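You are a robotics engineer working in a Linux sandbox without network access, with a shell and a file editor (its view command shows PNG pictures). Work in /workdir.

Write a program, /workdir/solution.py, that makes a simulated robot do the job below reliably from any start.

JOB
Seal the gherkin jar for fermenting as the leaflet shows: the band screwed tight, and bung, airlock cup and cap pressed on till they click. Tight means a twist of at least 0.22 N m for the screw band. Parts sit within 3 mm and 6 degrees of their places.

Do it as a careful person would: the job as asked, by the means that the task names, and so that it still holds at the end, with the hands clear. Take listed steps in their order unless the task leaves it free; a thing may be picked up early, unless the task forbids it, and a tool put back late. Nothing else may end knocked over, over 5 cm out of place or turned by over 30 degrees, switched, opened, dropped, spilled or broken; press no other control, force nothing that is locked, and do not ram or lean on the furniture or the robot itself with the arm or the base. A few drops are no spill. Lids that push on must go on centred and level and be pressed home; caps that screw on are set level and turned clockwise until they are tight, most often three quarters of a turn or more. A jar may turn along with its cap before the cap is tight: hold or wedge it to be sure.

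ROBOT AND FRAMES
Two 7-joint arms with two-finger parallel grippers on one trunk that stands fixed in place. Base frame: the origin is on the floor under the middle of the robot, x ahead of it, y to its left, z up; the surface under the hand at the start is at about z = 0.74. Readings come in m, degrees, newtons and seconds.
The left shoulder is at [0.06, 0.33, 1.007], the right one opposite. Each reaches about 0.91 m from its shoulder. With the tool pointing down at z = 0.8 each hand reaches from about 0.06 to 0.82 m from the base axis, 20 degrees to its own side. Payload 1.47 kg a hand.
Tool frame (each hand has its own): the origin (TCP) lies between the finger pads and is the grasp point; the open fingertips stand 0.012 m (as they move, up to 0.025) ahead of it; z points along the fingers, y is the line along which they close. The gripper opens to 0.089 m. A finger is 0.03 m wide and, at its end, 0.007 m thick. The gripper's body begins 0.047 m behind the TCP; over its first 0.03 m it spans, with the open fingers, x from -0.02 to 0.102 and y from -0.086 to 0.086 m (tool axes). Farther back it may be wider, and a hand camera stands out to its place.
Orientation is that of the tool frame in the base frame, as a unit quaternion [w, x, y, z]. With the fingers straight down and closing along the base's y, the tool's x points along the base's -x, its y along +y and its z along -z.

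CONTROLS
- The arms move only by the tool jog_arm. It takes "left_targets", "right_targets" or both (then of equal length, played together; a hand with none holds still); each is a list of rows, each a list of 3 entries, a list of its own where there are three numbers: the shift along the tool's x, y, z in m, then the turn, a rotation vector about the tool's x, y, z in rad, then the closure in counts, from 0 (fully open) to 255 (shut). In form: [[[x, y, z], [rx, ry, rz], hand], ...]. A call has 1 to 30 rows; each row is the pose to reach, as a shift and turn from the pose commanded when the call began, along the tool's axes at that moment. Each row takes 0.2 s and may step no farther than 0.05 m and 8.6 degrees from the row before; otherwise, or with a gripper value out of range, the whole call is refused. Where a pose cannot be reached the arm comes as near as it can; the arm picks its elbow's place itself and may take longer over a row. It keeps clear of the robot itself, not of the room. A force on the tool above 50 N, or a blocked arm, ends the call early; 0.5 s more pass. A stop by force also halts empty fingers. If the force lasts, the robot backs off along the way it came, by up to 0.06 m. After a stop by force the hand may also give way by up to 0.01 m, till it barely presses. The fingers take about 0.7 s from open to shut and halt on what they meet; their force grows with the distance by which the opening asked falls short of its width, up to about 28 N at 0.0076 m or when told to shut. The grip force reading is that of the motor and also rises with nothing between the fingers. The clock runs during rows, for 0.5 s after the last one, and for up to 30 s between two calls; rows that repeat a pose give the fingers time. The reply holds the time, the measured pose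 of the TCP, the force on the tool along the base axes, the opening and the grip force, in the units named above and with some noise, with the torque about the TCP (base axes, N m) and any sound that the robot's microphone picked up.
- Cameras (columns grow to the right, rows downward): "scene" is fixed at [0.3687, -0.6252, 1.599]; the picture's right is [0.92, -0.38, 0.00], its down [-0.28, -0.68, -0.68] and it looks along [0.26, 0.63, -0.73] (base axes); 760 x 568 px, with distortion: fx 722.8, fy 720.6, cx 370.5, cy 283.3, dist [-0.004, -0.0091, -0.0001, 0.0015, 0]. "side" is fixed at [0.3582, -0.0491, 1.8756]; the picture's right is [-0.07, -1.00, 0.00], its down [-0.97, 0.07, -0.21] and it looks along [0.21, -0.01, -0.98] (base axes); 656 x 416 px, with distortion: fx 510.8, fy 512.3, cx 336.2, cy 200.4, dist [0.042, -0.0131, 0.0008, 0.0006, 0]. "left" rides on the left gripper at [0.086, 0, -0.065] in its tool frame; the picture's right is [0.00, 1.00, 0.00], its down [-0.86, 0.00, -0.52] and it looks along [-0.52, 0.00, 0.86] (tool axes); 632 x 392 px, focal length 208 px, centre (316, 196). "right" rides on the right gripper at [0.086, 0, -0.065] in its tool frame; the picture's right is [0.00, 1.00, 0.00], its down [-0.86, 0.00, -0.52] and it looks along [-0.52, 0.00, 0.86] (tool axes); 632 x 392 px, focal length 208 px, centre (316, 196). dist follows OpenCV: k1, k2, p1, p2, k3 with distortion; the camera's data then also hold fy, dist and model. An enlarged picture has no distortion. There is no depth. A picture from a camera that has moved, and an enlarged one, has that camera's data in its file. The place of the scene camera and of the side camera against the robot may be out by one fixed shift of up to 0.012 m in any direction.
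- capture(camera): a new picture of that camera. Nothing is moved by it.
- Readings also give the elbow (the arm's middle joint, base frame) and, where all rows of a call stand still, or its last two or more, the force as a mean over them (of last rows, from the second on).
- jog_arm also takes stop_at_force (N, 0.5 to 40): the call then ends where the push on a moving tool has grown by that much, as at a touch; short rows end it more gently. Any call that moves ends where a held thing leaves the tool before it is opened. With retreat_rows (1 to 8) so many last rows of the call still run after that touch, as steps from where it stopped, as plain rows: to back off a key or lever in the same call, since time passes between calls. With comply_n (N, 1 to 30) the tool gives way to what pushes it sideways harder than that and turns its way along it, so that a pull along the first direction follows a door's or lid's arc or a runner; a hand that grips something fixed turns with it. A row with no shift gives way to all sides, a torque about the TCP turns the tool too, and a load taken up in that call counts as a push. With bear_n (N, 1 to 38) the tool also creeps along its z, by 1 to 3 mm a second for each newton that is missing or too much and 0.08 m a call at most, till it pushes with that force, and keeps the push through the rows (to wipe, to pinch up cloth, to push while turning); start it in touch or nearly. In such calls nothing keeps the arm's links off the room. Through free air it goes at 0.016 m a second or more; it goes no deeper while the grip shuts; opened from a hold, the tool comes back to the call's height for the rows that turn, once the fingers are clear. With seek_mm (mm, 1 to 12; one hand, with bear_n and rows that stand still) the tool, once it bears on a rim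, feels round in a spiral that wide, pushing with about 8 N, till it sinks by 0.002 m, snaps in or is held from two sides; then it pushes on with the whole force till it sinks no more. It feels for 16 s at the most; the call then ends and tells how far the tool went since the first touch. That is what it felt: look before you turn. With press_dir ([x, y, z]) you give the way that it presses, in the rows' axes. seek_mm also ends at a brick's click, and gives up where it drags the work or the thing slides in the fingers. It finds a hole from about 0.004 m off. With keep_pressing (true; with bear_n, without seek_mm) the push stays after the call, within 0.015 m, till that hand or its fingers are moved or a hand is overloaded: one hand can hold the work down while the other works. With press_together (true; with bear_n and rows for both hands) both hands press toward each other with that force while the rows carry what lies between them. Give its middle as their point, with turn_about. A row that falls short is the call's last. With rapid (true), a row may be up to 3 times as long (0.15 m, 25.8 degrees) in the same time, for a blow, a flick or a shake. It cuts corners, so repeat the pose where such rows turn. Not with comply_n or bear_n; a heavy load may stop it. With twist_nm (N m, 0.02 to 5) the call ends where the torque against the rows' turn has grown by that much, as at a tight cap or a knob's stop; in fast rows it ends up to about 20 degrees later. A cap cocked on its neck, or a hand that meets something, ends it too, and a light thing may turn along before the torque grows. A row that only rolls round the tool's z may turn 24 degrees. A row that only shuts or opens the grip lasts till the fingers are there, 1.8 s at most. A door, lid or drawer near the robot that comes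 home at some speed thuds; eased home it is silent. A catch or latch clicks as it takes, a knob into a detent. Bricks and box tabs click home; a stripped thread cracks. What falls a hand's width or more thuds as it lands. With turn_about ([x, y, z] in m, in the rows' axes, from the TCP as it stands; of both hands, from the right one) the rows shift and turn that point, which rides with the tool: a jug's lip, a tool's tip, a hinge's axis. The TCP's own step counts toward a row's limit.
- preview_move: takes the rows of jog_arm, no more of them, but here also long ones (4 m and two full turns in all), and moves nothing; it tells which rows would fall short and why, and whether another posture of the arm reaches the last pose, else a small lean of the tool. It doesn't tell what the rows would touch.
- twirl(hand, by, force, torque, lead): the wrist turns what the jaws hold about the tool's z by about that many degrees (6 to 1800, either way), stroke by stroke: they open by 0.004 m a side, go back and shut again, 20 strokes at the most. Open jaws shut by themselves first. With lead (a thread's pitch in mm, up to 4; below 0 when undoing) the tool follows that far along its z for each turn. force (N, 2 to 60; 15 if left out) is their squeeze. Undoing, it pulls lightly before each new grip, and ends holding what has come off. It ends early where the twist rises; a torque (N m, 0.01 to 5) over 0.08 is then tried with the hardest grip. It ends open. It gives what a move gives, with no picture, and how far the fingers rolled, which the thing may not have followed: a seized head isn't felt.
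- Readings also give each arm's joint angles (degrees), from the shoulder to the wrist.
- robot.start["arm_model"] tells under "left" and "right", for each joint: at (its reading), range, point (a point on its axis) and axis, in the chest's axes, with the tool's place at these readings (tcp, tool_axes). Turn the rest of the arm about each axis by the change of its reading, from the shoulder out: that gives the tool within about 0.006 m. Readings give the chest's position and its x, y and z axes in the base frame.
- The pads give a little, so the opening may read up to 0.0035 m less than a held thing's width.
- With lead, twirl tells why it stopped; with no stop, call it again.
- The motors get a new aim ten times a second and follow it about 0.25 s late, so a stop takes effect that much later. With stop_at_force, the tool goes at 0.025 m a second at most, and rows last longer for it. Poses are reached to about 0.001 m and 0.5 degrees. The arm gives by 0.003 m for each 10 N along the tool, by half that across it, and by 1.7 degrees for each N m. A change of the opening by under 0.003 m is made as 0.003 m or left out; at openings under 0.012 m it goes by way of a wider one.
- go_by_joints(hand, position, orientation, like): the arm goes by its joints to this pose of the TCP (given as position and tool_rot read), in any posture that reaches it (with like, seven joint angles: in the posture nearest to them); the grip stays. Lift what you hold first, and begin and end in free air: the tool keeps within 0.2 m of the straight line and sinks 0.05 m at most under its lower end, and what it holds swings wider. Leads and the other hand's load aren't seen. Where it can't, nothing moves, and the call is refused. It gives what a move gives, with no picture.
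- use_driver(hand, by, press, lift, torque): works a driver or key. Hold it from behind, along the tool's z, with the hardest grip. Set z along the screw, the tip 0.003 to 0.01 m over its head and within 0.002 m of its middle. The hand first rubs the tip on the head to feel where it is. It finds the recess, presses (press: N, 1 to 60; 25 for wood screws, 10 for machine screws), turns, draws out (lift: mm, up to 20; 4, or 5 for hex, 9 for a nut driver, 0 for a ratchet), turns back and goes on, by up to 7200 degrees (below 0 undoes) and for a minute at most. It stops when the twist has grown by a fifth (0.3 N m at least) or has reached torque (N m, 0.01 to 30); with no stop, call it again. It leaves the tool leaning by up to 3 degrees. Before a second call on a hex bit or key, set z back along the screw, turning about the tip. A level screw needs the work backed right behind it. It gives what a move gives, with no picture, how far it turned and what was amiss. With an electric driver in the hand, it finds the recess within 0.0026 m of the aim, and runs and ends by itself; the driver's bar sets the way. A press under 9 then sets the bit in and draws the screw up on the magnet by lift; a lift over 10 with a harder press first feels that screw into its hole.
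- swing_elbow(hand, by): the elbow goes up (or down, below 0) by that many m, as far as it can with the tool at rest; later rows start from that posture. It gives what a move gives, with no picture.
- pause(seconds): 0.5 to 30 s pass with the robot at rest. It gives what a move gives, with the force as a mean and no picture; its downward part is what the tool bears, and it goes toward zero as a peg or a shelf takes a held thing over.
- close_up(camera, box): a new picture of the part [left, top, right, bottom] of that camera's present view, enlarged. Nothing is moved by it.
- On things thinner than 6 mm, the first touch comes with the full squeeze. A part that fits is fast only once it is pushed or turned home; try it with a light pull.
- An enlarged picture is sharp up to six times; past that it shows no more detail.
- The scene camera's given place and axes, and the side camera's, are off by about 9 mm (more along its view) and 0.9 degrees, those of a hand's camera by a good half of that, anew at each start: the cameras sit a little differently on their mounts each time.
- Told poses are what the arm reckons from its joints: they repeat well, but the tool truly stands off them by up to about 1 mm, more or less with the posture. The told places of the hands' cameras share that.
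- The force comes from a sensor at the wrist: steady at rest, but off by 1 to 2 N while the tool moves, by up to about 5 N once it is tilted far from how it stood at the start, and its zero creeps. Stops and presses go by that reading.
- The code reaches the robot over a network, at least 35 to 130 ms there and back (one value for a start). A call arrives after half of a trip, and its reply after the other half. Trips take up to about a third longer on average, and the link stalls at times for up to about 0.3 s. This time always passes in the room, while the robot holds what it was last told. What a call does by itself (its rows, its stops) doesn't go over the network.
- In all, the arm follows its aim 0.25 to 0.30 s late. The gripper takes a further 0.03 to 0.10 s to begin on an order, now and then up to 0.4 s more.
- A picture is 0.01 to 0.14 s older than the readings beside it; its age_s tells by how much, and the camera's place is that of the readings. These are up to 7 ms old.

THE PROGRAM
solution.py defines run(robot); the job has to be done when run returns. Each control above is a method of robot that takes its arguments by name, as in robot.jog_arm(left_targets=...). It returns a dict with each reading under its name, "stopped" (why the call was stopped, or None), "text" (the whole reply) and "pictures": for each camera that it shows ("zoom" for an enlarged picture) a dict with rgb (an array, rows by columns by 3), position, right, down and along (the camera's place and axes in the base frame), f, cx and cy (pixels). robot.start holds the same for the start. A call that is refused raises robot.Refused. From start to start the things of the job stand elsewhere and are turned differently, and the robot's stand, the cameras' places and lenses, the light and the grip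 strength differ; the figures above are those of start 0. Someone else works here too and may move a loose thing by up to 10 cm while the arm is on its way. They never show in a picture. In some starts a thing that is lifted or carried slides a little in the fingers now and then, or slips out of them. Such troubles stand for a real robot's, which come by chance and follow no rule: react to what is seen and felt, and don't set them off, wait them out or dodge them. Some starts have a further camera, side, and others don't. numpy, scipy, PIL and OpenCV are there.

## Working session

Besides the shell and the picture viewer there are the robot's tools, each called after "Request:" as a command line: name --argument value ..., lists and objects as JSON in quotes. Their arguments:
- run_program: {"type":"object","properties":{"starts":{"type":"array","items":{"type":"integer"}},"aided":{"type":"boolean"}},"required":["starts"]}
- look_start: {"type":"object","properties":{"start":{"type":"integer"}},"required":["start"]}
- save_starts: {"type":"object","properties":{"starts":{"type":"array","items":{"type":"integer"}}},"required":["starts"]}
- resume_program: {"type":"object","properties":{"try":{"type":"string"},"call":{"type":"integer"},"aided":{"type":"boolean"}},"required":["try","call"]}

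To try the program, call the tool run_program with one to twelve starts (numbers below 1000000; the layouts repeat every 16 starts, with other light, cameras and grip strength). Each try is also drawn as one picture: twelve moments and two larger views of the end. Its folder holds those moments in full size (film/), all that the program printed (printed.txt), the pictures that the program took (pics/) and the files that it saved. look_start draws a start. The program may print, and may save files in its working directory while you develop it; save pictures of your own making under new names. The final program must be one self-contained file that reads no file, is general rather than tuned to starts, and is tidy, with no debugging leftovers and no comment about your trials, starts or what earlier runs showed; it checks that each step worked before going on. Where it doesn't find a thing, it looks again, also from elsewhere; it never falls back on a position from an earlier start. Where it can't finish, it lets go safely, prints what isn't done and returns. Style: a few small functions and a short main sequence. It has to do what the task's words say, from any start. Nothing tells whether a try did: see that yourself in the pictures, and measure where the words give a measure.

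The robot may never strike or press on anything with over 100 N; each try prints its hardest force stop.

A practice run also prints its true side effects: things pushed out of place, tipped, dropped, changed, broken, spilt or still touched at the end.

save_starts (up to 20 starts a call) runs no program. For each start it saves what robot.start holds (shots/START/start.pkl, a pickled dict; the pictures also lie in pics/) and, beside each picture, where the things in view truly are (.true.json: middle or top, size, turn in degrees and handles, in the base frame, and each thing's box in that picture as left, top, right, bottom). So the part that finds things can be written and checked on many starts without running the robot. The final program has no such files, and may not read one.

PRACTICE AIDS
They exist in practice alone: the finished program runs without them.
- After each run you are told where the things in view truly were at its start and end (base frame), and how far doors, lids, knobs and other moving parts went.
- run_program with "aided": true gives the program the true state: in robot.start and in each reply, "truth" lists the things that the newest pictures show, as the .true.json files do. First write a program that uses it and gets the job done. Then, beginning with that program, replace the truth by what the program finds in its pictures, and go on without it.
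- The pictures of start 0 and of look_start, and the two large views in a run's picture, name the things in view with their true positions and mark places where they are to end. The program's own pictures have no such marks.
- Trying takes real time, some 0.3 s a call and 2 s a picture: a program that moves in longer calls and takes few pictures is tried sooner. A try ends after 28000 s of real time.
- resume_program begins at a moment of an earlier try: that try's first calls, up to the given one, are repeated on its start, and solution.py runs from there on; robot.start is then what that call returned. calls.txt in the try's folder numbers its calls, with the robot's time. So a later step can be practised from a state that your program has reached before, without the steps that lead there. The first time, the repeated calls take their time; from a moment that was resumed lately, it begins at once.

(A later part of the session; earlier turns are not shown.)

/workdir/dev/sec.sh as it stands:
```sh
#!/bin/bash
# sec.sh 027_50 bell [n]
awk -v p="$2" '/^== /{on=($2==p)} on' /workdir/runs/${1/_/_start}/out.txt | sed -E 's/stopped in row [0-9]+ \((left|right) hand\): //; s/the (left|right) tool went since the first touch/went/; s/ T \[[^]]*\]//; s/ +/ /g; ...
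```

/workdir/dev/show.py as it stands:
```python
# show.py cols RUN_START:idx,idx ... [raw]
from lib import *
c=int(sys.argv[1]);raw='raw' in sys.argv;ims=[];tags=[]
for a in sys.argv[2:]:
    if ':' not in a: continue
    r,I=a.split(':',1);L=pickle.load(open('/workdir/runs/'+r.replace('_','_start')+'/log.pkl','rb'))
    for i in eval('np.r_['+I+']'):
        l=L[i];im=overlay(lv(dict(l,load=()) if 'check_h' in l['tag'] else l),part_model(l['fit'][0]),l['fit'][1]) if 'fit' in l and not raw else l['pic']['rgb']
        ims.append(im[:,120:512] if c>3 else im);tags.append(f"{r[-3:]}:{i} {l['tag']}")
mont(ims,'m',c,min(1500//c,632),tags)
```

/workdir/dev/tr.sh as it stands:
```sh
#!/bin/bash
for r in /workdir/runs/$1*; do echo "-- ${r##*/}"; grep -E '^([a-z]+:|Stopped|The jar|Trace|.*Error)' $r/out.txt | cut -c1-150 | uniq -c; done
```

Request:
run_program --starts '[80,81,82,85,86,87,72,88,89,90,91,92]' --aided true

```text
start 80: the program ran to its end; ended at 978 s after 696 calls; force stops 0; side effects: none; picture: runs/034_start80/film.png
truly, at the start (base frame, m): gherkin jar middle [0.656, 0.032, 0.829], turned 86.0 degrees; pickle weight middle [0.6, 0.207, 0.765], turned -15.0 degrees; rubber jar seal middle [0.527, 0.163, 0.759], turned -168.0 degrees; holed jar lid middle [0.712, 0.223, 0.764], turned 60.0 degrees; airlock bell middle [0.718, -0.155, 0.777], turned 64.0 degrees; screw band middle [0.69, 0.408, 0.763], turned -91.0 degrees; rubber bung middle [0.556, -0.062, 0.764], turned 5.0 degrees; airlock cup middle [0.745, 0.097, 0.771], turned 161.0 degrees; airlock cap middle [0.507, 0.087, 0.756], turned -168.0 degrees; pickling board middle [0.649, 0.115, 0.755], turned -90.0 degrees
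truly, at the end (base frame, m): gherkin jar middle [0.593, 0.057, 0.829], turned 85.0 degrees; pickle weight middle [0.593, 0.056, 0.889], turned -39.0 degrees; rubber jar seal middle [0.593, 0.057, 0.902], turned -179.0 degrees; holed jar lid middle [0.592, 0.057, 0.911], turned 64.0 degrees; airlock bell middle [0.592, 0.059, 0.969], turned 137.0 degrees; screw band middle [0.593, 0.057, 0.903], turned 44.0 degrees; rubber bung middle [0.592, 0.057, 0.921], turned 74.0 degrees; airlock cup middle [0.592, 0.057, 0.956], turned 159.0 degrees; airlock cap middle [0.592, 0.057, 0.993], turned 138.0 degrees

start 81: the program ran to its end; ended at 988 s after 682 calls; force stops 0; side effects: none; picture: runs/034_start81/film.png
truly, at the start (base frame, m): gherkin jar middle [0.653, -0.105, 0.829], turned 75.0 degrees; pickle weight middle [0.458, -0.141, 0.751], turned -42.0 degrees; rubber jar seal middle [0.437, 0.125, 0.745], turned 102.0 degrees; holed jar lid middle [0.67, 0.045, 0.764], turned 89.0 degrees; airlock bell middle [0.72, -0.29, 0.777], turned 21.0 degrees; screw band middle [0.597, 0.245, 0.763], turned -145.0 degrees; rubber bung middle [0.533, 0.024, 0.764], turned -89.0 degrees; airlock cup middle [0.593, 0.076, 0.771], turned 155.0 degrees; airlock cap middle [0.537, -0.339, 0.761], turned -94.0 degrees
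truly, at the end (base frame, m): gherkin jar middle [0.569, -0.078, 0.829], turned 86.0 degrees; pickle weight middle [0.57, -0.078, 0.889], turned -82.0 degrees; rubber jar seal middle [0.569, -0.078, 0.902], turned 85.0 degrees; holed jar lid middle [0.569, -0.079, 0.911], turned 77.0 degrees; airlock bell middle [0.571, -0.079, 0.969], turned 15.0 degrees; screw band middle [0.569, -0.078, 0.903], turned -4.0 degrees; rubber bung middle [0.569, -0.079, 0.921], turned -135.0 degrees; airlock cup middle [0.569, -0.079, 0.956], turned -151.0 degrees; airlock cap middle [0.569, -0.079, 0.993], turned -65.0 degrees

start 82: the program ran to its end; ended at 964 s after 644 calls; force stops 0; side effects: none; picture: runs/034_start82/film.png
truly, at the start (base frame, m): gherkin jar middle [0.69, 0.148, 0.829], turned 118.0 degrees; pickle weight middle [0.493, 0.069, 0.765], turned 33.0 degrees; rubber jar seal middle [0.477, 0.338, 0.754], turned -91.0 degrees; holed jar lid middle [0.602, 0.275, 0.764], turned 28.0 degrees; airlock bell middle [0.693, -0.209, 0.777], turned 53.0 degrees; screw band middle [0.708, 0.311, 0.763], turned 158.0 degrees; rubber bung middle [0.541, -0.182, 0.764], turned 153.0 degrees; airlock cup middle [0.697, -0.095, 0.771], turned 36.0 degrees; airlock cap middle [0.469, -0.072, 0.758], turned -168.0 degrees; pickling board middle [0.61, 0.071, 0.755], turned -92.0 degrees
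truly, at the end (base frame, m): gherkin jar middle [0.592, 0.044, 0.829], turned 107.0 degrees; pickle weight middle [0.593, 0.044, 0.89], turned 162.0 degrees; rubber jar seal middle [0.592, 0.044, 0.902], turned 3.0 degrees; holed jar lid middle [0.593, 0.044, 0.911], turned 6.0 degrees; airlock bell middle [0.591, 0.045, 0.969], turned 64.0 degrees; screw band middle [0.592, 0.044, 0.903], turned -59.0 degrees; rubber bung middle [0.593, 0.044, 0.921], turned 167.0 degrees; airlock cup middle [0.593, 0.044, 0.956], turned -120.0 degrees; airlock cap middle [0.593, 0.044, 0.993], turned 172.0 degrees

start 85: the program ran to its end; ended at 897 s after 628 calls; force stops 0; side effects: none; picture: runs/034_start85/film.png
truly, at the start (base frame, m): gherkin jar middle [0.632, -0.08, 0.829], turned 38.0 degrees; pickle weight middle [0.5, -0.087, 0.765], turned 16.0 degrees; rubber jar seal middle [0.509, 0.051, 0.759], turned 80.0 degrees; holed jar lid middle [0.673, 0.054, 0.764], turned -111.0 degrees; airlock bell middle [0.713, -0.317, 0.777], turned 164.0 degrees; screw band middle [0.641, 0.209, 0.763], turned -113.0 degrees; rubber bung middle [0.492, -0.253, 0.764], turned -12.0 degrees; airlock cup middle [0.611, -0.189, 0.771], turned 21.0 degrees; airlock cap middle [0.534, -0.408, 0.747], turned -18.0 degrees; pickling board middle [0.604, -0.078, 0.755], turned -88.0 degrees
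truly, at the end (base frame, m): gherkin jar middle [0.598, -0.069, 0.829], turned 48.0 degrees; pickle weight middle [0.598, -0.069, 0.889], turned -115.0 degrees; rubber jar seal middle [0.598, -0.069, 0.902], turned 65.0 degrees; holed jar lid middle [0.598, -0.069, 0.911], turned -129.0 degrees; airlock bell middle [0.598, -0.068, 0.969], turned -145.0 degrees; screw band middle [0.598, -0.069, 0.903], turned 35.0 degrees; rubber bung middle [0.598, -0.069, 0.921], turned 9.0 degrees; airlock cup middle [0.598, -0.069, 0.956], turned 129.0 degrees; airlock cap middle [0.598, -0.069, 0.993], turned 93.0 degrees

start 86: the program ran to its end; ended at 1419 s after 982 calls; force stops 0; side effects: none; picture: runs/034_start86/film.png
truly, at the start (base frame, m): gherkin jar middle [0.67, 0.037, 0.829], turned -107.0 degrees; pickle weight middle [0.496, 0.229, 0.751], turned -68.0 degrees; rubber jar seal middle [0.604, 0.303, 0.759], turned -147.0 degrees; holed jar lid middle [0.751, 0.137, 0.764], turned 90.0 degrees; airlock bell middle [0.75, -0.159, 0.777], turned 76.0 degrees; screw band middle [0.769, 0.378, 0.763], turned 13.0 degrees; rubber bung middle [0.502, -0.079, 0.75], turned -147.0 degrees; airlock cup middle [0.766, -0.024, 0.771], turned 106.0 degrees; airlock cap middle [0.501, 0.11, 0.747], turned -170.0 degrees
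truly, at the end (base frame, m): gherkin jar middle [0.59, 0.058, 0.829], turned -99.0 degrees; pickle weight middle [0.589, 0.059, 0.89], turned -1.0 degrees; rubber jar seal middle [0.604, 0.303, 0.759], turned -147.0 degrees; holed jar lid middle [0.751, 0.137, 0.764], turned 90.0 degrees; airlock bell middle [0.75, -0.159, 0.777], turned 76.0 degrees; screw band middle [0.769, 0.378, 0.763], turned 13.0 degrees; rubber bung middle [0.502, -0.079, 0.75], turned -147.0 degrees; airlock cup middle [0.763, -0.025, 0.771], turned -166.0 degrees; airlock cap middle [0.501, 0.11, 0.747], turned -170.0 degrees

start 87: the program ran to its end; ended at 1105 s after 739 calls; force stops 0; side effects: none; picture: runs/034_start87/film.png
truly, at the start (base frame, m): gherkin jar middle [0.645, 0.056, 0.829], turned -90.0 degrees; pickle weight middle [0.576, -0.161, 0.765], turned -5.0 degrees; rubber jar seal middle [0.572, 0.164, 0.759], turned 3.0 degrees; holed jar lid middle [0.764, -0.002, 0.764], turned -145.0 degrees; airlock bell middle [0.724, -0.241, 0.777], turned -61.0 degrees; screw band middle [0.692, 0.375, 0.757], turned -2.0 degrees; rubber bung middle [0.517, 0.039, 0.75], turned 169.0 degrees; airlock cup middle [0.764, -0.177, 0.771], turned -143.0 degrees; airlock cap middle [0.62, -0.252, 0.757], turned -14.0 degrees
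truly, at the end (base frame, m): gherkin jar middle [0.613, 0.073, 0.829], turned -91.0 degrees; pickle weight middle [0.615, 0.073, 0.889], turned 82.0 degrees; rubber jar seal middle [0.613, 0.073, 0.902], turned -1.0 degrees; holed jar lid middle [0.614, 0.073, 0.911], turned -135.0 degrees; airlock bell middle [0.614, 0.074, 0.969], turned -10.0 degrees; screw band middle [0.613, 0.073, 0.903], turned 148.0 degrees; rubber bung middle [0.614, 0.073, 0.921], turned -55.0 degrees; airlock cup middle [0.614, 0.073, 0.956], turned -150.0 degrees; airlock cap middle [0.614, 0.073, 0.993], turned 118.0 degrees

start 72: the program ran to its end; ended at 1426 s after 943 calls; force stops 0; side effects: none; picture: runs/034_start72/film.png
truly, at the start (base frame, m): gherkin jar middle [0.759, 0.273, 0.829], turned -142.0 degrees; pickle weight middle [0.52, 0.396, 0.76], turned -126.0 degrees; rubber jar seal middle [0.522, 0.024, 0.755], turned -170.0 degrees; holed jar lid middle [0.773, 0.151, 0.764], turned -67.0 degrees; airlock bell middle [0.698, -0.169, 0.777], turned 22.0 degrees; screw band middle [0.71, 0.409, 0.76], turned 164.0 degrees; rubber bung middle [0.63, 0.0, 0.764], turned -122.0 degrees; airlock cup middle [0.774, 0.077, 0.771], turned 40.0 degrees; airlock cap middle [0.533, -0.145, 0.761], turned 124.0 degrees; pickling board middle [0.66, 0.1, 0.755], turned -90.0 degrees
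truly, at the end (base frame, m): gherkin jar middle [0.587, 0.131, 0.829], turned -144.0 degrees; pickle weight middle [0.588, 0.13, 0.889], turned -168.0 degrees; holed jar lid middle [0.588, 0.13, 0.911], turned -77.0 degrees; airlock bell middle [0.587, 0.131, 0.969], turned 91.0 degrees; screw band middle [0.587, 0.131, 0.903], turned -112.0 degrees; rubber bung middle [0.588, 0.13, 0.921], turned -157.0 degrees; airlock cup middle [0.588, 0.13, 0.956], turned 32.0 degrees; airlock cap middle [0.587, 0.13, 0.993], turned 154.0 degrees

start 88: the program ran to its end; ended at 1198 s after 807 calls; force stops 0; side effects: none; picture: runs/034_start88/film.png
truly, at the start (base frame, m): gherkin jar middle [0.759, 0.273, 0.829], turned -142.0 degrees; pickle weight middle [0.52, 0.396, 0.76], turned -126.0 degrees; rubber jar seal middle [0.522, 0.024, 0.755], turned -170.0 degrees; holed jar lid middle [0.773, 0.151, 0.764], turned -67.0 degrees; airlock bell middle [0.698, -0.169, 0.777], turned 22.0 degrees; screw band middle [0.71, 0.409, 0.76], turned 164.0 degrees; rubber bung middle [0.63, 0.0, 0.764], turned -122.0 degrees; airlock cup middle [0.774, 0.077, 0.771], turned 40.0 degrees; airlock cap middle [0.533, -0.145, 0.761], turned 124.0 degrees; pickling board middle [0.66, 0.1, 0.755], turned -90.0 degrees
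truly, at the end (base frame, m): gherkin jar middle [0.588, 0.128, 0.829], turned -163.0 degrees; pickle weight middle [0.588, 0.127, 0.889], turned 175.0 degrees; rubber jar seal middle [0.588, 0.128, 0.902], turned -27.0 degrees; holed jar lid middle [0.588, 0.127, 0.911], turned -78.0 degrees; airlock bell middle [0.589, 0.127, 0.969], turned 73.0 degrees; screw band middle [0.588, 0.128, 0.903], turned -105.0 degrees; rubber bung middle [0.588, 0.127, 0.921], turned -158.0 degrees; airlock cup middle [0.588, 0.127, 0.956], turned 168.0 degrees; airlock cap middle [0.588, 0.127, 0.993], turned 151.0 degrees

start 89: the program ran to its end; ended at 2607 s after 1635 calls; force stops 0; side effects: none; picture: runs/034_start89/film.png
truly, at the start (base frame, m): gherkin jar middle [0.682, -0.017, 0.829], turned 167.0 degrees; pickle weight middle [0.513, 0.271, 0.759], turned -65.0 degrees; rubber jar seal middle [0.492, 0.171, 0.745], turned -108.0 degrees; holed jar lid middle [0.801, -0.032, 0.757], turned -117.0 degrees; airlock bell middle [0.736, -0.304, 0.777], turned -107.0 degrees; screw band middle [0.794, 0.212, 0.76], turned 16.0 degrees; rubber bung middle [0.534, -0.372, 0.75], turned -29.0 degrees; airlock cup middle [0.669, 0.154, 0.771], turned -38.0 degrees; airlock cap middle [0.499, -0.254, 0.747], turned -28.0 degrees
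truly, at the end (base frame, m): gherkin jar middle [0.617, 0.003, 0.829], turned 166.0 degrees; pickle weight middle [0.618, 0.003, 0.889], turned -79.0 degrees; rubber jar seal middle [0.617, 0.003, 0.902], turned -120.0 degrees; holed jar lid middle [0.618, 0.002, 0.911], turned -137.0 degrees; airlock bell middle [0.45, 0.041, 0.763], turned -59.0 degrees; screw band middle [0.617, 0.003, 0.903], turned 169.0 degrees; rubber bung middle [0.618, 0.002, 0.921], turned -5.0 degrees; airlock cup middle [0.618, 0.002, 0.956], turned 130.0 degrees; airlock cap middle [0.499, -0.254, 0.747], turned -28.0 degrees

start 90: the program ran to its end; ended at 1139 s after 776 calls; force stops 0; side effects: none; picture: runs/034_start90/film.png
truly, at the start (base frame, m): gherkin jar middle [0.689, -0.211, 0.829], turned -178.0 degrees; pickle weight middle [0.668, 0.129, 0.765], turned -122.0 degrees; rubber jar seal middle [0.564, 0.038, 0.754], turned -20.0 degrees; holed jar lid middle [0.754, 0.171, 0.764], turned 125.0 degrees; airlock bell middle [0.78, -0.317, 0.777], turned 47.0 degrees; screw band middle [0.791, 0.277, 0.759], turned -57.0 degrees; rubber bung middle [0.598, -0.116, 0.764], turned 178.0 degrees; airlock cup middle [0.859, 0.081, 0.759], turned 101.0 degrees; airlock cap middle [0.594, -0.25, 0.761], turned 151.0 degrees
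truly, at the end (base frame, m): gherkin jar middle [0.633, -0.042, 0.829], turned -162.0 degrees; pickle weight middle [0.633, -0.043, 0.889], turned -143.0 degrees; holed jar lid middle [0.633, -0.043, 0.911], turned 104.0 degrees; airlock bell middle [0.633, -0.044, 0.969], turned 74.0 degrees; screw band middle [0.633, -0.042, 0.903], turned 41.0 degrees; rubber bung middle [0.633, -0.043, 0.921], turned 18.0 degrees; airlock cup middle [0.632, -0.043, 0.956], turned -159.0 degrees; airlock cap middle [0.632, -0.043, 0.993], turned 175.0 degrees

start 91: the program ran to its end; ended at 900 s after 636 calls; force stops 0; side effects: none; picture: runs/034_start91/film.png
truly, at the start (base frame, m): gherkin jar middle [0.643, 0.025, 0.829], turned -92.0 degrees; pickle weight middle [0.557, -0.132, 0.765], turned -177.0 degrees; rubber jar seal middle [0.585, 0.28, 0.759], turned 73.0 degrees; holed jar lid middle [0.701, 0.12, 0.764], turned 168.0 degrees; airlock bell middle [0.756, -0.319, 0.751], turned 176.0 degrees; screw band middle [0.761, 0.327, 0.762], turned -162.0 degrees; rubber bung middle [0.554, -0.003, 0.764], turned -123.0 degrees; airlock cup middle [0.74, 0.024, 0.771], turned 152.0 degrees; airlock cap middle [0.613, -0.21, 0.761], turned 178.0 degrees
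truly, at the end (base frame, m): gherkin jar middle [0.551, 0.058, 0.829], turned -65.0 degrees; pickle weight middle [0.55, 0.057, 0.889], turned -143.0 degrees; rubber jar seal middle [0.552, 0.059, 0.906], turned 70.0 degrees; holed jar lid middle [0.196, 0.045, 0.056], turned -22.0 degrees; airlock bell middle [0.756, -0.319, 0.751], turned 176.0 degrees; screw band middle [0.761, 0.327, 0.761], turned -162.0 degrees; rubber bung middle [0.554, -0.003, 0.764], turned -123.0 degrees; airlock cup middle [0.737, 0.024, 0.771], turned -170.0 degrees; airlock cap middle [0.613, -0.21, 0.761], turned 178.0 degrees

start 92: the program ran to its end; ended at 1682 s after 1069 calls; force stops 1, the hardest at 50 N; side effects: pickle lock on the floor; picture: runs/034_start92/film.png
truly, at the start (base frame, m): gherkin jar middle [0.693, -0.132, 0.829], turned -173.0 degrees; pickle weight middle [0.532, -0.258, 0.751], turned -40.0 degrees; rubber jar seal middle [0.579, -0.151, 0.759], turned 76.0 degrees; holed jar lid middle [0.691, 0.111, 0.764], turned -129.0 degrees; airlock bell middle [0.772, -0.446, 0.751], turned -2.0 degrees; screw band middle [0.807, 0.149, 0.763], turned 58.0 degrees; rubber bung middle [0.548, 0.0, 0.75], turned -91.0 degrees; airlock cup middle [0.738, -0.282, 0.771], turned 86.0 degrees; airlock cap middle [0.638, -0.308, 0.761], turned 86.0 degrees; pickling board middle [0.688, -0.113, 0.755], turned -91.0 degrees
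truly, at the end (base frame, m): gherkin jar middle [0.642, -0.066, 0.829], turned -173.0 degrees; pickle weight middle [0.642, -0.066, 0.889], turned -29.0 degrees; holed jar lid middle [0.642, -0.066, 0.911], turned -139.0 degrees; airlock bell middle [0.772, -0.446, 0.751], turned -2.0 degrees; screw band middle [0.642, -0.066, 0.903], turned -160.0 degrees; rubber bung middle [0.642, -0.066, 0.921], turned -180.0 degrees; airlock cup middle [-0.254, -0.977, 0.017], turned 83.0 degrees; airlock cap middle [0.638, -0.308, 0.761], turned 86.0 degrees
```

```bash
cd /workdir && dev/tr.sh 034 | cut -c1-150; grep -h SEAT runs/034*/out.txt | awk '{a[$2" "$3]=a[$2" "$3]" "$4} END{for(k in a) print k,a[k]}' | sort; grep -c LEANT runs/034*/out.txt | grep -v :0;  grep -c POSTURE runs/034*/out.txt | tr '\n' ' '
```

```text
-- 034_start72
      1 weight: the left arm was stopped in row 9 (left hand): the held thing left the tool; the commanded pose is now the measured one
      1 weight: the left arm was stopped in row 13 (left hand): the held thing left the tool; the commanded pose is now the measured one
      1 weight: the left arm fell short
      1 weight: go_by_joints was refused (it found no way there; nothing moved)
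      1 weight: the weight isn't in the fingers
      1 cup: the left arm fell short
      1 cup: the cup isn't where it should be
      1 The jar is sealed.
-- 034_start80
      1 band: the left arm was stopped in row 11 (left hand): the held thing left the tool; the commanded pose is now the measured one
      1 The jar is sealed.
-- 034_start81
      1 band: the band isn't where it should be
      1 The jar is sealed.
-- 034_start82
      1 The jar is sealed.
-- 034_start85
      1 The jar is sealed.
-- 034_start86
      1 weight: the left arm was stopped in row 17 (left hand): the held thing left the tool; the commanded pose is now the measured one
      2 weight: no hand can take the weight as it lies
      1 weight: the left arm was stopped in row 9 (left hand): the held thing left the tool; the commanded pose is now the measured one
      2 weight: the jar is nowhere to be seen
      2 weight: no hand can take the weight as it lies
      1 Stopped: the weight could not be fitted. Not fitted: weight, seal, lid, band, bung, cup, bell, cap.
-- 034_start87
      1 weight: the weight isn't in the fingers
      1 The jar is sealed.
-- 034_start88
      1 weight: the left arm fell short
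      1 weight: go_by_joints was refused (it found no way there; nothing moved)
      2 weight: the fingers met something on their way to the weight
      1 The jar is sealed.
-- 034_start89
      8 bell: no hand can take the bell as it lies
      1 Stopped: the bell could not be fitted. Not fitted: bell, cap.
-- 034_start90
      1 cup: the cup has shifted too far in the fingers
      1 The jar is sealed.
-- 034_start91
      1 seal: the seal isn't in the fingers
      1 lid: the lid isn't seated
      1 lid: the left arm was stopped in row 7 (left hand): the held thing left the tool; the commanded pose is now the measured one
      1 lid: the left arm was stopped in row 6 (left hand): the held thing left the tool; the commanded pose is now the measured one
      1 lid: the lid isn't in the fingers
      1 lid: the left arm was stopped in row 3 (left hand): the held thing left the tool; the commanded pose is now the measured one
      1 lid: the lid isn't in the fingers
      1 lid: the left arm was stopped in row 3 (left hand): the held thing left the tool; the commanded pose is now the measured one
      1 lid: the lid isn't in the fingers
      1 Stopped: the lid could not be fitted. Not fitted: lid, band, bung, cup, bell, cap.
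-- 034_start92
      1 cup: the cup has shifted too far in the fingers
      7 cup: the cup is nowhere to be seen
      1 Stopped: the cup could not be fitted. Not fitted: cup, bell, cap.
band False  0.47 0.44 0.46 0.44 0.47 0.48 0.42 0.43 0.43 0.44
band True  0.88 0.93 0.87 0.93 0.9 0.9 0.89 0.87 0.87 0.84
bell False  0.56 0.52 0.54 0.54 0.55 0.49 0.5 0.53 0.53
bell True  0.83 0.83 0.87 0.89 0.87 0.9 0.85 0.89
bung False  0.58 0.62 0.64 0.63 0.61 0.59 0.6 0.64 0.59 0.63
bung True  0.93 0.95 0.96 0.97 0.95 0.93 0.94 0.97 0.92 0.93
cap False  0.47 0.47 0.47 0.47 0.48 0.48 0.47 0.52
cap True  0.92 0.95 0.84 0.96 0.93 0.95 0.94 0.93
cup False  0.25 0.25 0.26 0.26 0.25 0.31 0.23 0.33 0.26 0.33
cup True  0.69 0.76 0.71 0.79 0.74 0.66 0.72 0.7 0.66
lid False  0.57 0.56 0.54 0.58 0.57 0.56 0.55 0.56 0.56 0.58 0.55
lid True  0.88 0.94 0.94 0.94 0.87 0.88 0.79 0.95 0.88 0.92
seal False  0.57 0.6 0.6 0.57 0.58 0.55 0.55 0.58 0.58 0.59 0.6
seal True  0.9 0.93 0.93 0.92 0.91 0.91 0.88 0.94 0.92 0.91 0.86
weight True  0.83 0.88 0.84 0.89 0.86 0.84 0.86 0.89 0.83 0.88 0.81
runs/034_start72/out.txt:26 runs/034_start80/out.txt:15 runs/034_start81/out.txt:7 runs/034_start82/out.txt:9 runs/034_start85/out.txt:5 runs/034_start86/out.txt:0 runs/034_start87/out.txt:9 runs/034_start88/out.txt:18 runs/034_start89/out.txt:16 runs/034_start90/out.txt:11 runs/034_start91/out.txt:2 runs/034_start92/out.txt:9 
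```

```bash
cd /workdir && dev/sec.sh 034_86 weight 400 | grep -v "PLAN\|PASS\|grip l" | cut -c1-130 | head -60; echo; dev/sec.sh 034_89 bell 16
```

```text
== weight state 0 t 125.7
 #32 sight jar [670.2 35.8 829.4] d [-0.3 0.1 -0.2] tilt 0.6 da 0.0 sh 0.55
 #34 sight jar [591.5 38.9 829.4] d [-0.5 -0.5 0.4] tilt 0.3 da 0.3 sh 0.77
 #36 sight weight [495.9 228.7 751.1] d [-0.6 1.3 -0. ] tilt 0.6 da 0.0 sh 0.97
 #38 check_hold weight [-0.2 0. 31.1] d [-0.2 0. 0.2] tilt 179.6 da 0.4 sh 0.92
190 move<carry left 0.0 l [591. 39.6 987.6] F [-0.1 0.2 -0.2] gap 0.0048 0.1 ['the held thing left the tool']
 TRUE [('weight', [0.592, 0.038, 0.892], -3.0, 137), ('jar', [0.591, 0.04, 0.829], -107.0, 0)]
weight: the left arm was the held thing left the tool; the commanded pose is now the measured one
 #39 find jar [591.6 37.8 828.3] d [-0. -1.5 -0.7] tilt 0.4 da 0.4 sh 0.64
 #41 find weight [502.1 230.2 760.1] d [6.2 1.5 9. ] tilt 8.9 da 9.1 sh 0.09
 #49 inspect weight [520.6 -74.8 732.9] d [ 2. -0.7 -7.4] tilt 104.7 da 0.8 sh 0.32
 #51 inspect weight [ 673. -114.5 753.4] d [ 0.4 -1.1 -2.3] tilt 151.8 da 8.5 sh 0.06
 #53 inspect weight [645.5 212.8 742.2] d [ 0.1 0. -1.2] tilt 122.7 da 4.7 sh 0.08
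 #55 inspect weight [528.3 172.7 756.3] d [ 0.8 -1.7 -8.2] tilt 96.7 da 7.9 sh 0.33
 #57 inspect weight [592.3 39.3 890.9] d [ 0.3 0.2 -0.9] tilt 135.5 da 0.2 sh 0.89
== weight state 1 t 264.6
 #59 sight jar [591.9 39.5 829.5] d [0.2 1.2 0.5] tilt 0.0 da 0.0 sh 0.69
 #61 sight jar [587.5 203.9 830.2] d [ 0.5 -0.5 1.2] tilt 0.2 da 0.2 sh 0.64
 #63 find weight [586.1 33.1 886.9] d [-6.1 -6.2 -4. ] tilt 132.6 da 7.4 sh 0.19
 #71 inspect weight [527.8 191.8 788.6] d [-2.2 5.4 8. ] tilt 74.2 da 0.2 sh 0.46
 #73 inspect weight [609.4 326.7 748.5] d [ 5. -1.2 -3.9] tilt 76.0 da 8.5 sh 0.21
 #75 inspect weight [612.9 223.2 776.4] d [ 2.7 -4.5 -8. ] tilt 85.7 da 3.4 sh 0.48
 #77 inspect weight [625.4 158.8 754.6] d [-6.1 -0.1 -8.1] tilt 123.0 da 5.6 sh 0.17
 #79 inspect weight [588.9 205.2 889.7] d [-0.1 1. -0.8] tilt 158.3 da 8.0 sh 0.63
 #81 sight jar [587.9 203.6 829.9] d [ 0.2 -0.2 0.9] tilt 0.0 da 0.0 sh 0.49
 #83 sight jar [590.7 39.4 829. ] d [-1.2 -0. -0. ] tilt 0.4 da 0.4 sh 0.59
 #85 find weight [582.3 212. 891.5] d [-6.6 6.8 1.8] tilt 160.5 da 9.9 sh 0.20
 #93 inspect weight [518.8 -77.2 735.8] d [ 0.8 2.3 -7.2] tilt 105.1 da 8.5 sh 0.25
 #95 inspect weight [642.5 198.2 747.7] d [-0.6 -0. 2.4] tilt 125.3 da 4.5 sh 0.09
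 #97 inspect weight [531.5 166.3 752.1] d [-1. -5.1 -3.6] tilt 75.9 da 0.1 sh 0.33
 #99 inspect weight [616.5 85.2 776.7] d [ 3. -3.9 -2.6] tilt 113.6 da 7.7 sh 0.23
 #101 inspect weight [595.6 39.7 890.3] d [-0. 0. -0.4] tilt 150.5 da 2.1 sh 0.62
 #103 sight jar [591. 39. 829.3] d [-0.2 -0. 0.3] tilt 0.0 da 0.0 sh 0.67
 #105 sight jar [588. 203.1 829.5] d [ 1. -1.3 0.5] tilt 0.2 da 0.2 sh 0.70
 #107 find weight [592.8 33.8 895.2] d [-2.8 -5.9 5. ] tilt 146.8 da 8.1 sh 0.20
 #115 inspect weight [636.5 179.6 749.3] d [ 5.9 4.4 -1.9] tilt 89.1 da 4.9 sh 0.37
 #117 inspect weight [537.8 192. 768.1] d [ 2.1 5.3 -7.1] tilt 73.4 da 0.1 sh 0.40
 #119 inspect weight [597.8 325.9 760.5] d [-4.3 1.2 -4.3] tilt 98.9 da 9.8 sh 0.21
 #121 inspect weight [605.7 256.6 752.1] d [ 3.7 -0.4 -4.2] tilt 142.8 da 8.6 sh 0.38
 #123 inspect weight [588.6 201.4 890.4] d [ 0.4 0.4 -1.3] tilt 135.5 da 0.2 sh 0.90
 #125 sight jar [588.2 203.1 829.8] d [ 0.2 -0.3 0.8] tilt 0.0 da 0.0 sh 0.67
 #127 sight jar [592.4 38.2 830.3] d [ 0.4 -1.2 1.3] tilt 0.2 da 0.2 sh 0.62
 #129 find weight [591.6 206. 894.4] d [3. 4.6 4.1] tilt 127.5 da 8.2 sh 0.15
 #137 inspect weight [533.6 -79.1 739.1] d [ 4.1 -4.5 -5.7] tilt 84.2 da 8.5 sh 0.31
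 #139 inspect weight [668. 212.6 770.3] d [-2.2 1.9 3.3] tilt 120.4 da 5.2 sh 0.09
 #141 inspect weight [532.1 176.3 740.4] d [-0.1 -1.6 -1.9] tilt 79.4 da 0.8 sh 0.24
 #143 inspect weight [627.6 87.5 755.4] d [ 0.2 -0. 0.1] tilt 153.7 da 2.9 sh 0.20
 #145 inspect weight [591.4 38.3 890.4] d [ 0.4 -0.1 -0.3] tilt 134.6 da 6.7 sh 0.92
 TRUE [('weight', [0.591, 0.039, 0.89], -11.0, 135), ('jar', [0.592, 0.039, 0.829], -109.0, 0)]
weight: no hand can take the weight as it lies
 #147 find jar [592. 37.3 829.9] d [-0.6 -0.9 0.9] tilt 0.4 da 0.4 sh 0.67
 #149 find weight [591.5 38.1 890.7] d [ 0.1 -0.2 0.3] tilt 134.6 da 0.1 sh 0.92
== weight state 2 t 684.1
 #151 sight jar [592.1 38.7 829. ] d [ 0.2 0.9 -0. ] tilt 0.0 da 0.0 sh 0.68
 #153 sight jar [586.9 205. 829.3] d [-0.1 0.6 0.3] tilt 0.1 da 0.1 sh 0.67
 #155 find weight [586.3 33.9 883.7] d [-5.1 -4.3 -7. ] tilt 128.9 da 7.0 sh 0.18
 #163 inspect weight [530.3 196.4 752.4] d [-0.1 6.5 0.5] tilt 105.8 da 0.1 sh 0.42
 #165 inspect weight [596.3 321.5 771.7] d [-2.7 -5.9 -2.5] tilt 82.9 da 10.1 sh 0.22
 #167 inspect weight [611.2 220.7 773.1] d [ 2.5 -6. -2.1] tilt 83.3 da 9.5 sh 0.38
 flipped weight -3 8 0.46

== bell state 6 t 876.1
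PLAN bell ((0, 20), 0.0222) None
PLAN bell ((0, -70, 70),) right pitch 0 w 22 hold [ 0. -0. 41.2] to [0.45 0.03 0.74] lean/twist [(1, -2), (0, -3)]
 #124 sight bell [ 737.1 -303.5 778.2] d [-1.2 -0. -1.4] tilt 0.6 da 0.0 sh 0.97
908 grip r [ 737.5 -303.3 796.4] F [ 0.6 0.2 -0.5] gap 0.0211 27.3 []
 #126 check_hold bell [-1.1 0. 18.4] d [-1.1 0. 0.2] tilt 179.6 da 0.4 sh 0.96
 #127 check_hold bell [-1.1 -0. 18.3] d [ 0. -0. -0.] tilt 179.7 da 0.1 sh 0.95
924 touch<set_down left 4.6 r [451.7 31.3 781.9] F [ 0.4 0. -0.2] gap 0.0211 27.3 ['touch']
 #128 find bell [451.5 28.9 763.7] d [ 0.6 -1.7 0.1] tilt 0.2 da 0.2 sh 0.86
PLAN bell ((0, 20), 0.0222) None
PLAN bell ((0, -70, 70),) left pitch 0 w 22 hold [ 0. -0. 41.2] to [0.45 0.03 0.74] lean/twist [(0, -2), (0, -2)]
 #130 sight bell [451.2 29.3 763.8] d [-0.3 0.4 0.1] tilt 0.2 da 0.0 sh 0.97
970 grip l [451.2 29.2 781.7] F [-0.3 0.7 0.6] gap 0.022 27.4 []
 #132 check_hold bell [-0.6 -0. 18.5] d [-0.6 -0. 0.3] tilt 179.4 da 0.6 sh 0.96
 #133 check_hold bell [-0.6 -0. 18.5] d [ 0.1 -0. -0. ] tilt 179.5 da 0.1 sh 0.97
980 touch<set_down left 4.3 l [450.1 28.9 781.8] F [-0.3 0.6 0.9] gap 0.022 28.0 ['touch']
```

```bash
cd /workdir && dev/sec.sh 034_91 seal 99 | tail -17; dev/sec.sh 034_91 lid 34;  dev/sec.sh 034_91 lid 999 | tail -12; echo; dev/sec.sh 034_92 cup 18;  dev/sec.sh 034_90 cup 8
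```

```text
== seal state 2 t 328.1
PLAN seal ((0, 40), 0.0045000000000000005) left pitch 40 w 10 hold [-16.7 21.2 28.8] to [0.59 0.11 0.9 ] lean/twist [(40, 0), (40, 1)]
 #66 sight seal [605.4 213.4 759.7] d [-1.6 0.9 -0.7] tilt 0.2 da 0.0 sh 0.96
350 grip l [603.7 235.5 786.4] F [ 0.1 -0.1 0. ] gap 0.0079 22.0 []
 #68 check_hold seal [-14.4 21.8 24.2] d [-0.9 0.6 -0.8] tilt 140.4 da 0.5 sh 0.98
 #69 sight jar [589.4 106. 829.5] d [-0.3 0.4 0.5] tilt 0.0 da 0.0 sh 0.67
 #71 check_hold seal [-15.3 21.5 24.6] d [-0.8 -0.3 0.5] tilt 139.0 da 2.8 sh 0.98
367 touch<lower_in left 3.7 l [592.9 129. 935.8] F [-0.2 0.6 0.3] gap 0.0077 20.8 ['touch']
397 touch<press_home left 10.7 l [589.9 106. 937.2] F [0.1 0. 0.2] gap 0.0355 0.5 ['touch']
400 press<press_home left -6.4 l [589.4 105.2 930.8] F [-6.7 3.9 35.5] gap 0.0379 7.4 []
402 press<press_home left 0.6 l [589.1 106.2 931.4] F [-0.5 0.5 0.6] gap 0.0353 0.1 ['the held thing left the tool']
 #72 sight seal [589.9 105.6 901.9] d [ 0.2 -0.4 -0.1] tilt 0.5 da 0.5 sh 0.95
 TRUE [('seal', [0.589, 0.105, 0.902], 59.0, 0), ('jar', [0.589, 0.106, 0.829], -81.0, 0)]
 #74 inspect seal [590.3 104.7 903.4] d [ 0. -0. -0.] tilt 0.3 da 0.0 sh 0.91
SEAT seal True 0.91 [ 0.4 -0.9 1.4] 0
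 #76 inspect lid [591. 104.5 901.9] d [ 0.3 -0.3 -0.5] tilt 174.2 da 1.9 sh 0.58
SEAT lid False 0.58 [ 1.1 -1.1 -9.1] 174
== lid state 3 t 420.2
PLAN lid ((0, 30), 0.0) left pitch 0 w 24 hold [ 0. -0. 35.6] to [0.59 0.11 0.9 ] lean/twist [(1, -12), (0, 3)]
 #78 sight lid [701.1 119.4 764.2] d [-2.4 1. 1.6] tilt 0.6 da 0.0 sh 0.94
441 grip l [701.3 119.6 790.2] F [-0.2 -0.2 -0.1] gap 0.0235 27.6 []
 #80 check_hold lid [-1.2 -0. 26.6] d [-1.2 -0. 1.1] tilt 180.0 da 0.0 sh 0.92
 #81 sight seal [590. 105.4 902.1] d [ 0.1 -0.1 0.1] tilt 0.0 da 0.0 sh 0.93
 #83 check_hold lid [-1.3 0. 26.7] d [-0.1 0. 0.1] tilt 179.9 da 0.1 sh 0.91
457 touch<lower_in left 4.2 l [592. 104.7 939.9] F [-0.3 0. 0.2] gap 0.0233 27.5 ['touch']
 #84 sight lid [590.5 105.2 914.1] d [-0.4 0.3 3.1] tilt 7.5 da 7.5 sh 0.94
 TRUE [('lid', [0.59, 0.105, 0.914], 175.0, 7), ('jar', [0.589, 0.106, 0.829], -81.0, 0)]
lid: the lid isn't seated
 #86 find jar [594.3 102. 836.9] d [ 3.4 -2.9 7.9] tilt 3.1 da 3.1 sh 0.54
 #88 find lid [591.1 104.7 914.3] d [ 0.7 -0.4 0.2] tilt 6.8 da 0.6 sh 0.92
== lid state 4 t 480.4
PLAN jar ((0, 60),) None
PLAN jar ((0, 60),) left pitch 60 w 57 hold [-138.5 -0. 92.8] to [0.59 0.12 0.75] lean/twist [(63, 4), (60, -59)]
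 #90 sight jar [591.9 106. 835.4] d [-2.4 4. -1.5] tilt 1.2 da 3.0 sh 0.51
528 grip l [580.8 108. 927.8] F [ 0.6 -2.1 2.5] gap 0.0511 28.3 []
530 move<move_jar left 1.4 l [583.3 119.2 931.7] F [1.1 0.2 1. ] gap 0.0372 0.1 ['the held thing left the tool']
 TRUE [('lid', [0.115, 0.009, 0.155], -93.0, 142), ('jar', [0.585, 0.111, 0.829], -73.0, 0)]
lid: the left arm was the held thing left the tool; the commanded pose is now the measured one
531 grip<_g left 0.0 r [ 350.1 -429.9 1079.7] F [-0.2 0.5 -0.5] gap 0.0888 0.0 ['heard: thud']
 #92 find jar [585.9 109.3 829.7] d [-6. 3.3 -5.7] tilt 0.4 da 0.9 sh 0.78
 #94 find lid [585.4 109.5 908.6] d [-5.7 4.8 -5.7] tilt 0.5 da 6.3 sh 0.57
 flipped lid 78 108 0.60
== lid state 5 t 548.8
PLAN lid ((0, 30), 0.0) None
PASS lid left pitch 180 w 52 hold [ 0. 0. 10.6] to [0.44 0.04 0.86] lean/twist [(5, 2), (95, 86)]
 right pitch 10 w 24 hold [-2.5 -0. 38. ] to [0.59 0.11 0.9 ] lean/twist [(90, -11), (10, 0)]
 #96 sight lid [585.2 110.2 902.8] d [-0.3 0.7 0.3] tilt 177.0 da 7.9 sh 0.61
574 grip l [586.8 110.2 923.6] F [1. 0.5 0.1] gap 0.0521 25.6 []
 #98 check_hold lid [ 0.4 -0.1 20.6] d [ 0.4 -0.1 0. ] tilt 0.6 da 0.6 sh 0.59
578 move<carry left 108.5 l [551.1 96.5 971.3] F [-0.2 0. -0.4] gap 0.0425 0.0 ['the held thing left the tool']
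 TRUE [('lid', [0.196, 0.045, 0.056], -22.0, 0), ('jar', [0.554, 0.064, 0.829], -62.0, 0)]
 TRUE [('lid', [0.196, 0.045, 0.056], -22.0, 0), ('jar', [0.552, 0.06, 0.829], -66.0, 0)]
lid: the left arm was the held thing left the tool; the commanded pose is now the measured one
 #147 find jar [550.8 56. 833.2] d [-3.4 -5.2 4.2] tilt 3.5 da 3.5 sh 0.72
 #149 find lid [553.6 59.2 905.3] d [ 0.1 -2.8 -0.2] tilt 171.6 da 5.7 sh 0.57
== lid state 10 t 863.7
PLAN lid ((0, 30), 0.0) None
PASS lid left pitch 180 w 52 hold [ 0. 0. 10.6] to [0.44 0.04 0.86] lean/twist [(8, -2), (90, 97)]
 right pitch 0 w 24 hold [ 0. -0. 35.6] to [0.55 0.06 0.9 ] lean/twist [(90, -11), (0, 2)]
 #151 sight lid [553.4 60.3 906.2] d [-0.2 1.1 0.9] tilt 174.2 da 6.1 sh 0.65
 TRUE [('lid', [0.196, 0.045, 0.056], -22.0, 0), ('jar', [0.551, 0.058, 0.829], -65.0, 0)]
lid: the lid isn't in the fingers
Stopped: the lid could not be fitted. Not fitted: lid, band, bung, cup, bell, cap.

== cup state 5 t 674.2
PLAN cup ((0, 100), 0.0) right pitch 60 w 34 hold [-58.3 -0. 50.6] to [ 0.64 -0.07 0.92] lean/twist [(30, -100), (60, -5)]
 #98 sight cup [ 735.7 -281.8 771.5] d [-3.5 -0.9 -0.3] tilt 89.7 da 0.5 sh 0.70
699 grip r [ 730.1 -316.4 786.4] F [ 0.7 -0.1 1.1] gap 0.0335 27.1 ['stops so far: 1, the hardest at 50 N']
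 #100 check_hold cup [-23.1 -0.1 29.7] d [-0.3 -0.1 -0.4] tilt 119.4 da 0.6 sh 0.62
 POSTURE 707 r [ 77 14 -48 107 133 -6 -119] 1.2841 [ 0.63 -0.07 1.05]
 #101 sight bung [642.1 -65.3 921.8] d [-0.8 -0.1 0.8] tilt 0.0 da 0.0 sh 0.95
 #103 check_hold cup [-21.3 -0.4 34.8] d [ 1.8 -0.3 5.1] tilt 111.7 da 7.7 sh 0.31
 TRUE [('cup', [0.68, -0.052, 1.019], -150.0, 43), ('jar', [0.642, -0.066, 0.829], -173.0, 0)]
cup: the cup has shifted too far in the fingers
 #104 find jar [640.4 -66.4 830. ] d [-1.7 -1.1 1. ] tilt 1.3 da 1.3 sh 0.77
 #106 find cup [ 730.7 -277.9 772. ] d [-5. 3.9 0.5] tilt 84.3 da 6.0 sh 0.04
779 move<park left -3.0 r [ 378.4 -402.5 1077. ] F [-0.3 -0.2 -0.6] gap 0.026 0.1 ['heard: thud', 'stops so far: 1, the hardest at 50 N', 'the held thing left the tool']
 POSTURE 786 r [ -5 -34 -10 129 -5 85 -13] 1.278 [ 0.35 -0.43 1.08]
 #114 inspect cup [563.5 -85.5 763.5] d [-2. 1.2 4.6] tilt 102.4 da 4.3 sh 0.24
 #116 inspect cup [ 727. -250. 762.3] d [-0.2 6.3 -8. ] tilt 150.3 da 3.8 sh 0.15
 #118 inspect cup [ 514.3 -334.8 784. ] d [0.2 1.1 1.9] tilt 107.5 da 2.9 sh 0.32
 #120 inspect cup [ 712.7 -261.4 788.7] d [ 1.2 4.1 -0.6] tilt 177.4 da 2.3 sh 0.12
== cup state 5 t 718.8
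PLAN cup ((0, 100), 0.0) None
PLAN cup ((90, 20, 160),) left pitch 120 w 34 hold [-45.6 -0. -3.1] to [0.42 0.05 0.76] lean/twist [(33, 31), (30, 35)]
 #102 sight cup [859.1 80.7 759.8] d [-0.2 1.4 -0.6] tilt 92.9 da 0.2 sh 0.80
 POSTURE 744 l [15 76 2 40 6 31 25] 1.0273 [0.86 0.09 0.78]
746 grip l [859.7 87.3 778. ] F [-0.2 -0.2 0.3] gap 0.0339 23.1 []
 POSTURE 747 l [14 69 3 48 6 31 24] 1.0619 [0.86 0.1 0.81]
 #104 check_hold cup [-10.9 0. 17.2] d [-0.7 0. -0.2] tilt 58.9 da 1.1 sh 0.82
```

```bash
cd /workdir && dev/sec.sh 034_90 cup 40 | tail -32 | head -24 | cut -c1-140; echo; dev/sec.sh 034_72 cup 50 | cut -c1-140; python dev/show.py 3 034_92:100,101,103 034_90:111,112,114
```

```text
 #104 check_hold cup [-10.9 0. 17.2] d [-0.7 0. -0.2] tilt 58.9 da 1.1 sh 0.82
 #105 check_hold cup [-10.6 -0.1 16.9] d [ 0.2 -0.2 -0.3] tilt 59.2 da 0.4 sh 0.81
760 touch<set_down left 4.4 l [460.8 50. 777.2] F [-0.2 0. 0.4] gap 0.0339 23.3 ['touch']
 #106 find cup [460.4 49.1 758.7] d [ 0.2 -1. 1.4] tilt 89.8 da 0.6 sh 0.68
PLAN cup ((0, 100), 0.0) right pitch 60 w 34 hold [-58.3 -0. 50.6] to [ 0.63 -0.04 0.92] lean/twist [(30, -41), (60, 3)]
 #108 sight cup [460.6 50.3 757.2] d [ 0.2 1.2 -1.5] tilt 89.7 da 0.1 sh 0.69
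795 grip r [495.4 50.8 771.8] F [ 0.7 1.4 -0.9] gap 0.0336 22.7 []
 #110 check_hold cup [-14.8 0.1 28.9] d [ 7.9 0.1 -1.2] tilt 106.9 da 13.1 sh 0.24
 TRUE [('cup', [0.482, 0.04, 0.757], 85.0, 90), ('jar', [0.633, -0.042, 0.829], -162.0, 0)]
cup: the cup has shifted too far in the fingers
797 grip<_g left 0.3 l [ 350.2 429.3 1079.7] F [ 0.1 -0.1 0.2] gap 0.0459 0.3 ['the held thing left the tool']
 #111 find jar [632.1 -41.3 829.4] d [-0.4 1.7 0.4] tilt 0.9 da 0.9 sh 0.81
 #113 find cup [454.1 43.6 751.4] d [-6.5 -6.6 -5.8] tilt 87.1 da 2.6 sh 0.20
 #121 inspect cup [480.3 19.1 757.7] d [ 0. -1.2 -0.9] tilt 89.8 da 2.6 sh 0.63
== cup state 6 t 846.6
PLAN cup ((0, 100), 0.0) right pitch 90 w 34 hold [-65.5 -0. 20.1] to [ 0.63 -0.04 0.92] lean/twist [(20, -43), (90, 3)]
 #123 sight cup [480.6 20.4 757.8] d [0.3 1.3 0.1] tilt 89.8 da 0.4 sh 0.71
871 grip r [505.9 25.7 777. ] F [ 1.1 -0.5 -0.1] gap 0.0336 22.2 []
 #125 check_hold cup [-25.2 0. 21.2] d [-0.7 0. 1.1] tilt 90.9 da 0.9 sh 0.78
 #126 sight bung [632.7 -42.8 920.5] d [ 0.2 -0.4 -0.5] tilt 0.0 da 0.0 sh 0.92
 #128 check_hold cup [-25.2 -0.1 21.2] d [ 0. -0.1 0. ] tilt 91.1 da 0.2 sh 0.79
890 touch<lower_in left 14.9 r [615.2 -53.1 994.5] F [-1.6 -2.5 -1. ] gap 0.0336 22.5 ['touch']
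892 press<lower_in left -12.2 r [614.1 -53.7 982.3] F [-1.4 -2.1 8.5] gap 0.0336 21.9 []
909 touch<press_home left 6.4 r [ 632.9 -42.4 1023.8] F [0.4 0. 0.4] gap 0.0189 0.0 ['touch']

== cup state 9 t 987.6
PLAN cup ((0, 100), 0.0) left pitch 100 w 34 hold [-53.3 -0. 8.8] to [0.59 0.13 0.92] lean/twist [(22, 15), (100, 1)]
 POSTURE 997 l [-151 -73 129 40 70 74 -10] 1.0611 [0.79 0.1 0.83]
 POSTURE 999 l [-133 -53 127 85 69 65 -29] 1.159 [0.7 0.15 0.83]
 POSTURE 1001 l [-152 -73 131 38 69 75 -9] 1.0579 [0.79 0.1 0.83]
 #149 sight cup [775.2 80.6 771.2] d [ 1.7 3.4 -2.3] tilt 90.7 da 0.4 sh 0.70
1011 grip l [786.4 85.3 788.7] F [-1. 0.6 2.5] gap 0.0332 27.4 []
 #151 check_hold cup [-14.9 0.1 17.3] d [-2. 0.1 1.4] tilt 81.0 da 1.0 sh 0.71
 POSTURE 1018 l [ -69 -56 88 142 176 51 -118] 1.1699 [0.6 0.13 1.01]
 TRUE [('cup', [0.611, 0.126, 0.995], 168.0, 12), ('jar', [0.587, 0.13, 0.829], -144.0, 0)]
cup: the left arm fell short
 POSTURE 1023 l [-65 -41 31 127 20 89 -41] 1.2579 [0.35 0.43 1.08]
 #152 check_hold cup [-15.2 0. 17.6] d [-0.3 -0.1 0.2] tilt 80.9 da 0.1 sh 0.75
1043 touch<set_down left 2.1 l [461.9 20.3 774.7] F [-0.5 0.4 0.4] gap 0.0332 27.4 ['touch']
 #153 find jar [585.1 131.3 829. ] d [-2.3 1.4 -0. ] tilt 1.3 da 1.3 sh 0.77
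 #155 find cup [450.3 20.7 758.1] d [0.7 0.4 3.1] tilt 90.0 da 0.2 sh 0.59
== cup state 10 t 1060.8
PLAN cup ((0, 100), 0.0) left pitch 60 w 34 hold [-58.3 -0. 50.6] to [0.59 0.13 0.92] lean/twist [(30, 36), (60, 1)]
 #157 sight cup [455.9 23.7 766.2] d [5.6 3. 8.1] tilt 85.4 da 5.4 sh 0.08
 TRUE [('cup', [0.466, -0.073, 0.757], 91.0, 90), ('jar', [0.587, 0.13, 0.829], -144.0, 0)]
cup: the cup isn't where it should be
 #159 find jar [584.7 131.2 829.7] d [-2. 0.4 0.7] tilt 1.4 da 1.4 sh 0.75
 #161 find cup [445.5 15.2 759.6] d [-4.8 -5.5 1.5] tilt 85.5 da 4.5 sh 0.10
 #169 inspect cup [464.5 -73. 756.4] d [-0. -0. 0.1] tilt 90.2 da 0.4 sh 0.61
== cup state 11 t 1127.0
PLAN cup ((0, 100), 0.0) left pitch 60 w 34 hold [-58.3 -0. 50.6] to [0.59 0.13 0.92] lean/twist [(30, 44), (60, 1)]
 #171 sight cup [465.5 -73. 756.3] d [ 1. -0. -0.1] tilt 89.6 da 0.6 sh 0.64
1152 grip l [500.1 -72.2 771.1] F [-0.7 0.4 0.4] gap 0.0337 22.9 []
 #173 check_hold cup [-22.3 0.1 29.6] d [ 0.5 0.1 -0.5] tilt 119.9 da 0.1 sh 0.75
 #174 sight bung [587.2 130.6 921.5] d [0.8 0. 0.5] tilt 0.0 da 0.0 sh 0.93
 #176 check_hold cup [-22.4 0. 29.8] d [-0.2 -0. 0.2] tilt 119.9 da 0.0 sh 0.75
1173 touch<lower_in left 14.4 l [ 573.4 135.2 1002.7] F [ 0.4 -1.1 -0.9] gap 0.0337 22.7 ['touch']
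1175 press<lower_in left -11.8 l [572.4 135.9 990.9] F [ 2. -1. 7.6] gap 0.0337 23.1 []
1191 touch<press_home left 5.4 l [ 587.2 130.4 1022.8] F [-0.5 0.4 0.8] gap 0.0187 0.1 ['touch']
1194 press<press_home left -1.9 l [ 587.1 131.4 1020.9] F [-4.7 2.9 39.5] gap 0.0161 3.2 ['heard: snap']
1196 press<press_home left 0.7 l [ 587.3 130.2 1021.6] F [-0.7 -0.2 1. ] gap 0.0187 0.0 ['the held thing left the tool']
 #177 sight cup [586.7 130. 954.2] d [-0.1 -0.6 -1.8] tilt 1.1 da 1.1 sh 0.60
 TRUE [('cup', [0.587, 0.13, 0.956], 32.0, 0), ('jar', [0.587, 0.131, 0.829], -144.0, 0)]
 #179 inspect cup [587. 129.9 955.5] d [-0. 0.1 -0.1] tilt 0.3 da 0.1 sh 0.69
SEAT cup True 0.69 [ 0.3 -0.1 -0.5] 0
 #181 inspect bell [585.1 128.6 954.3] d [-1.9 1.9 4.5] tilt 168.0 da 7.5 sh 0.53
 flipped bell 23 18 0.56
SEAT bell False 0.56 [ -1. -1.5 -14.4] 12
```

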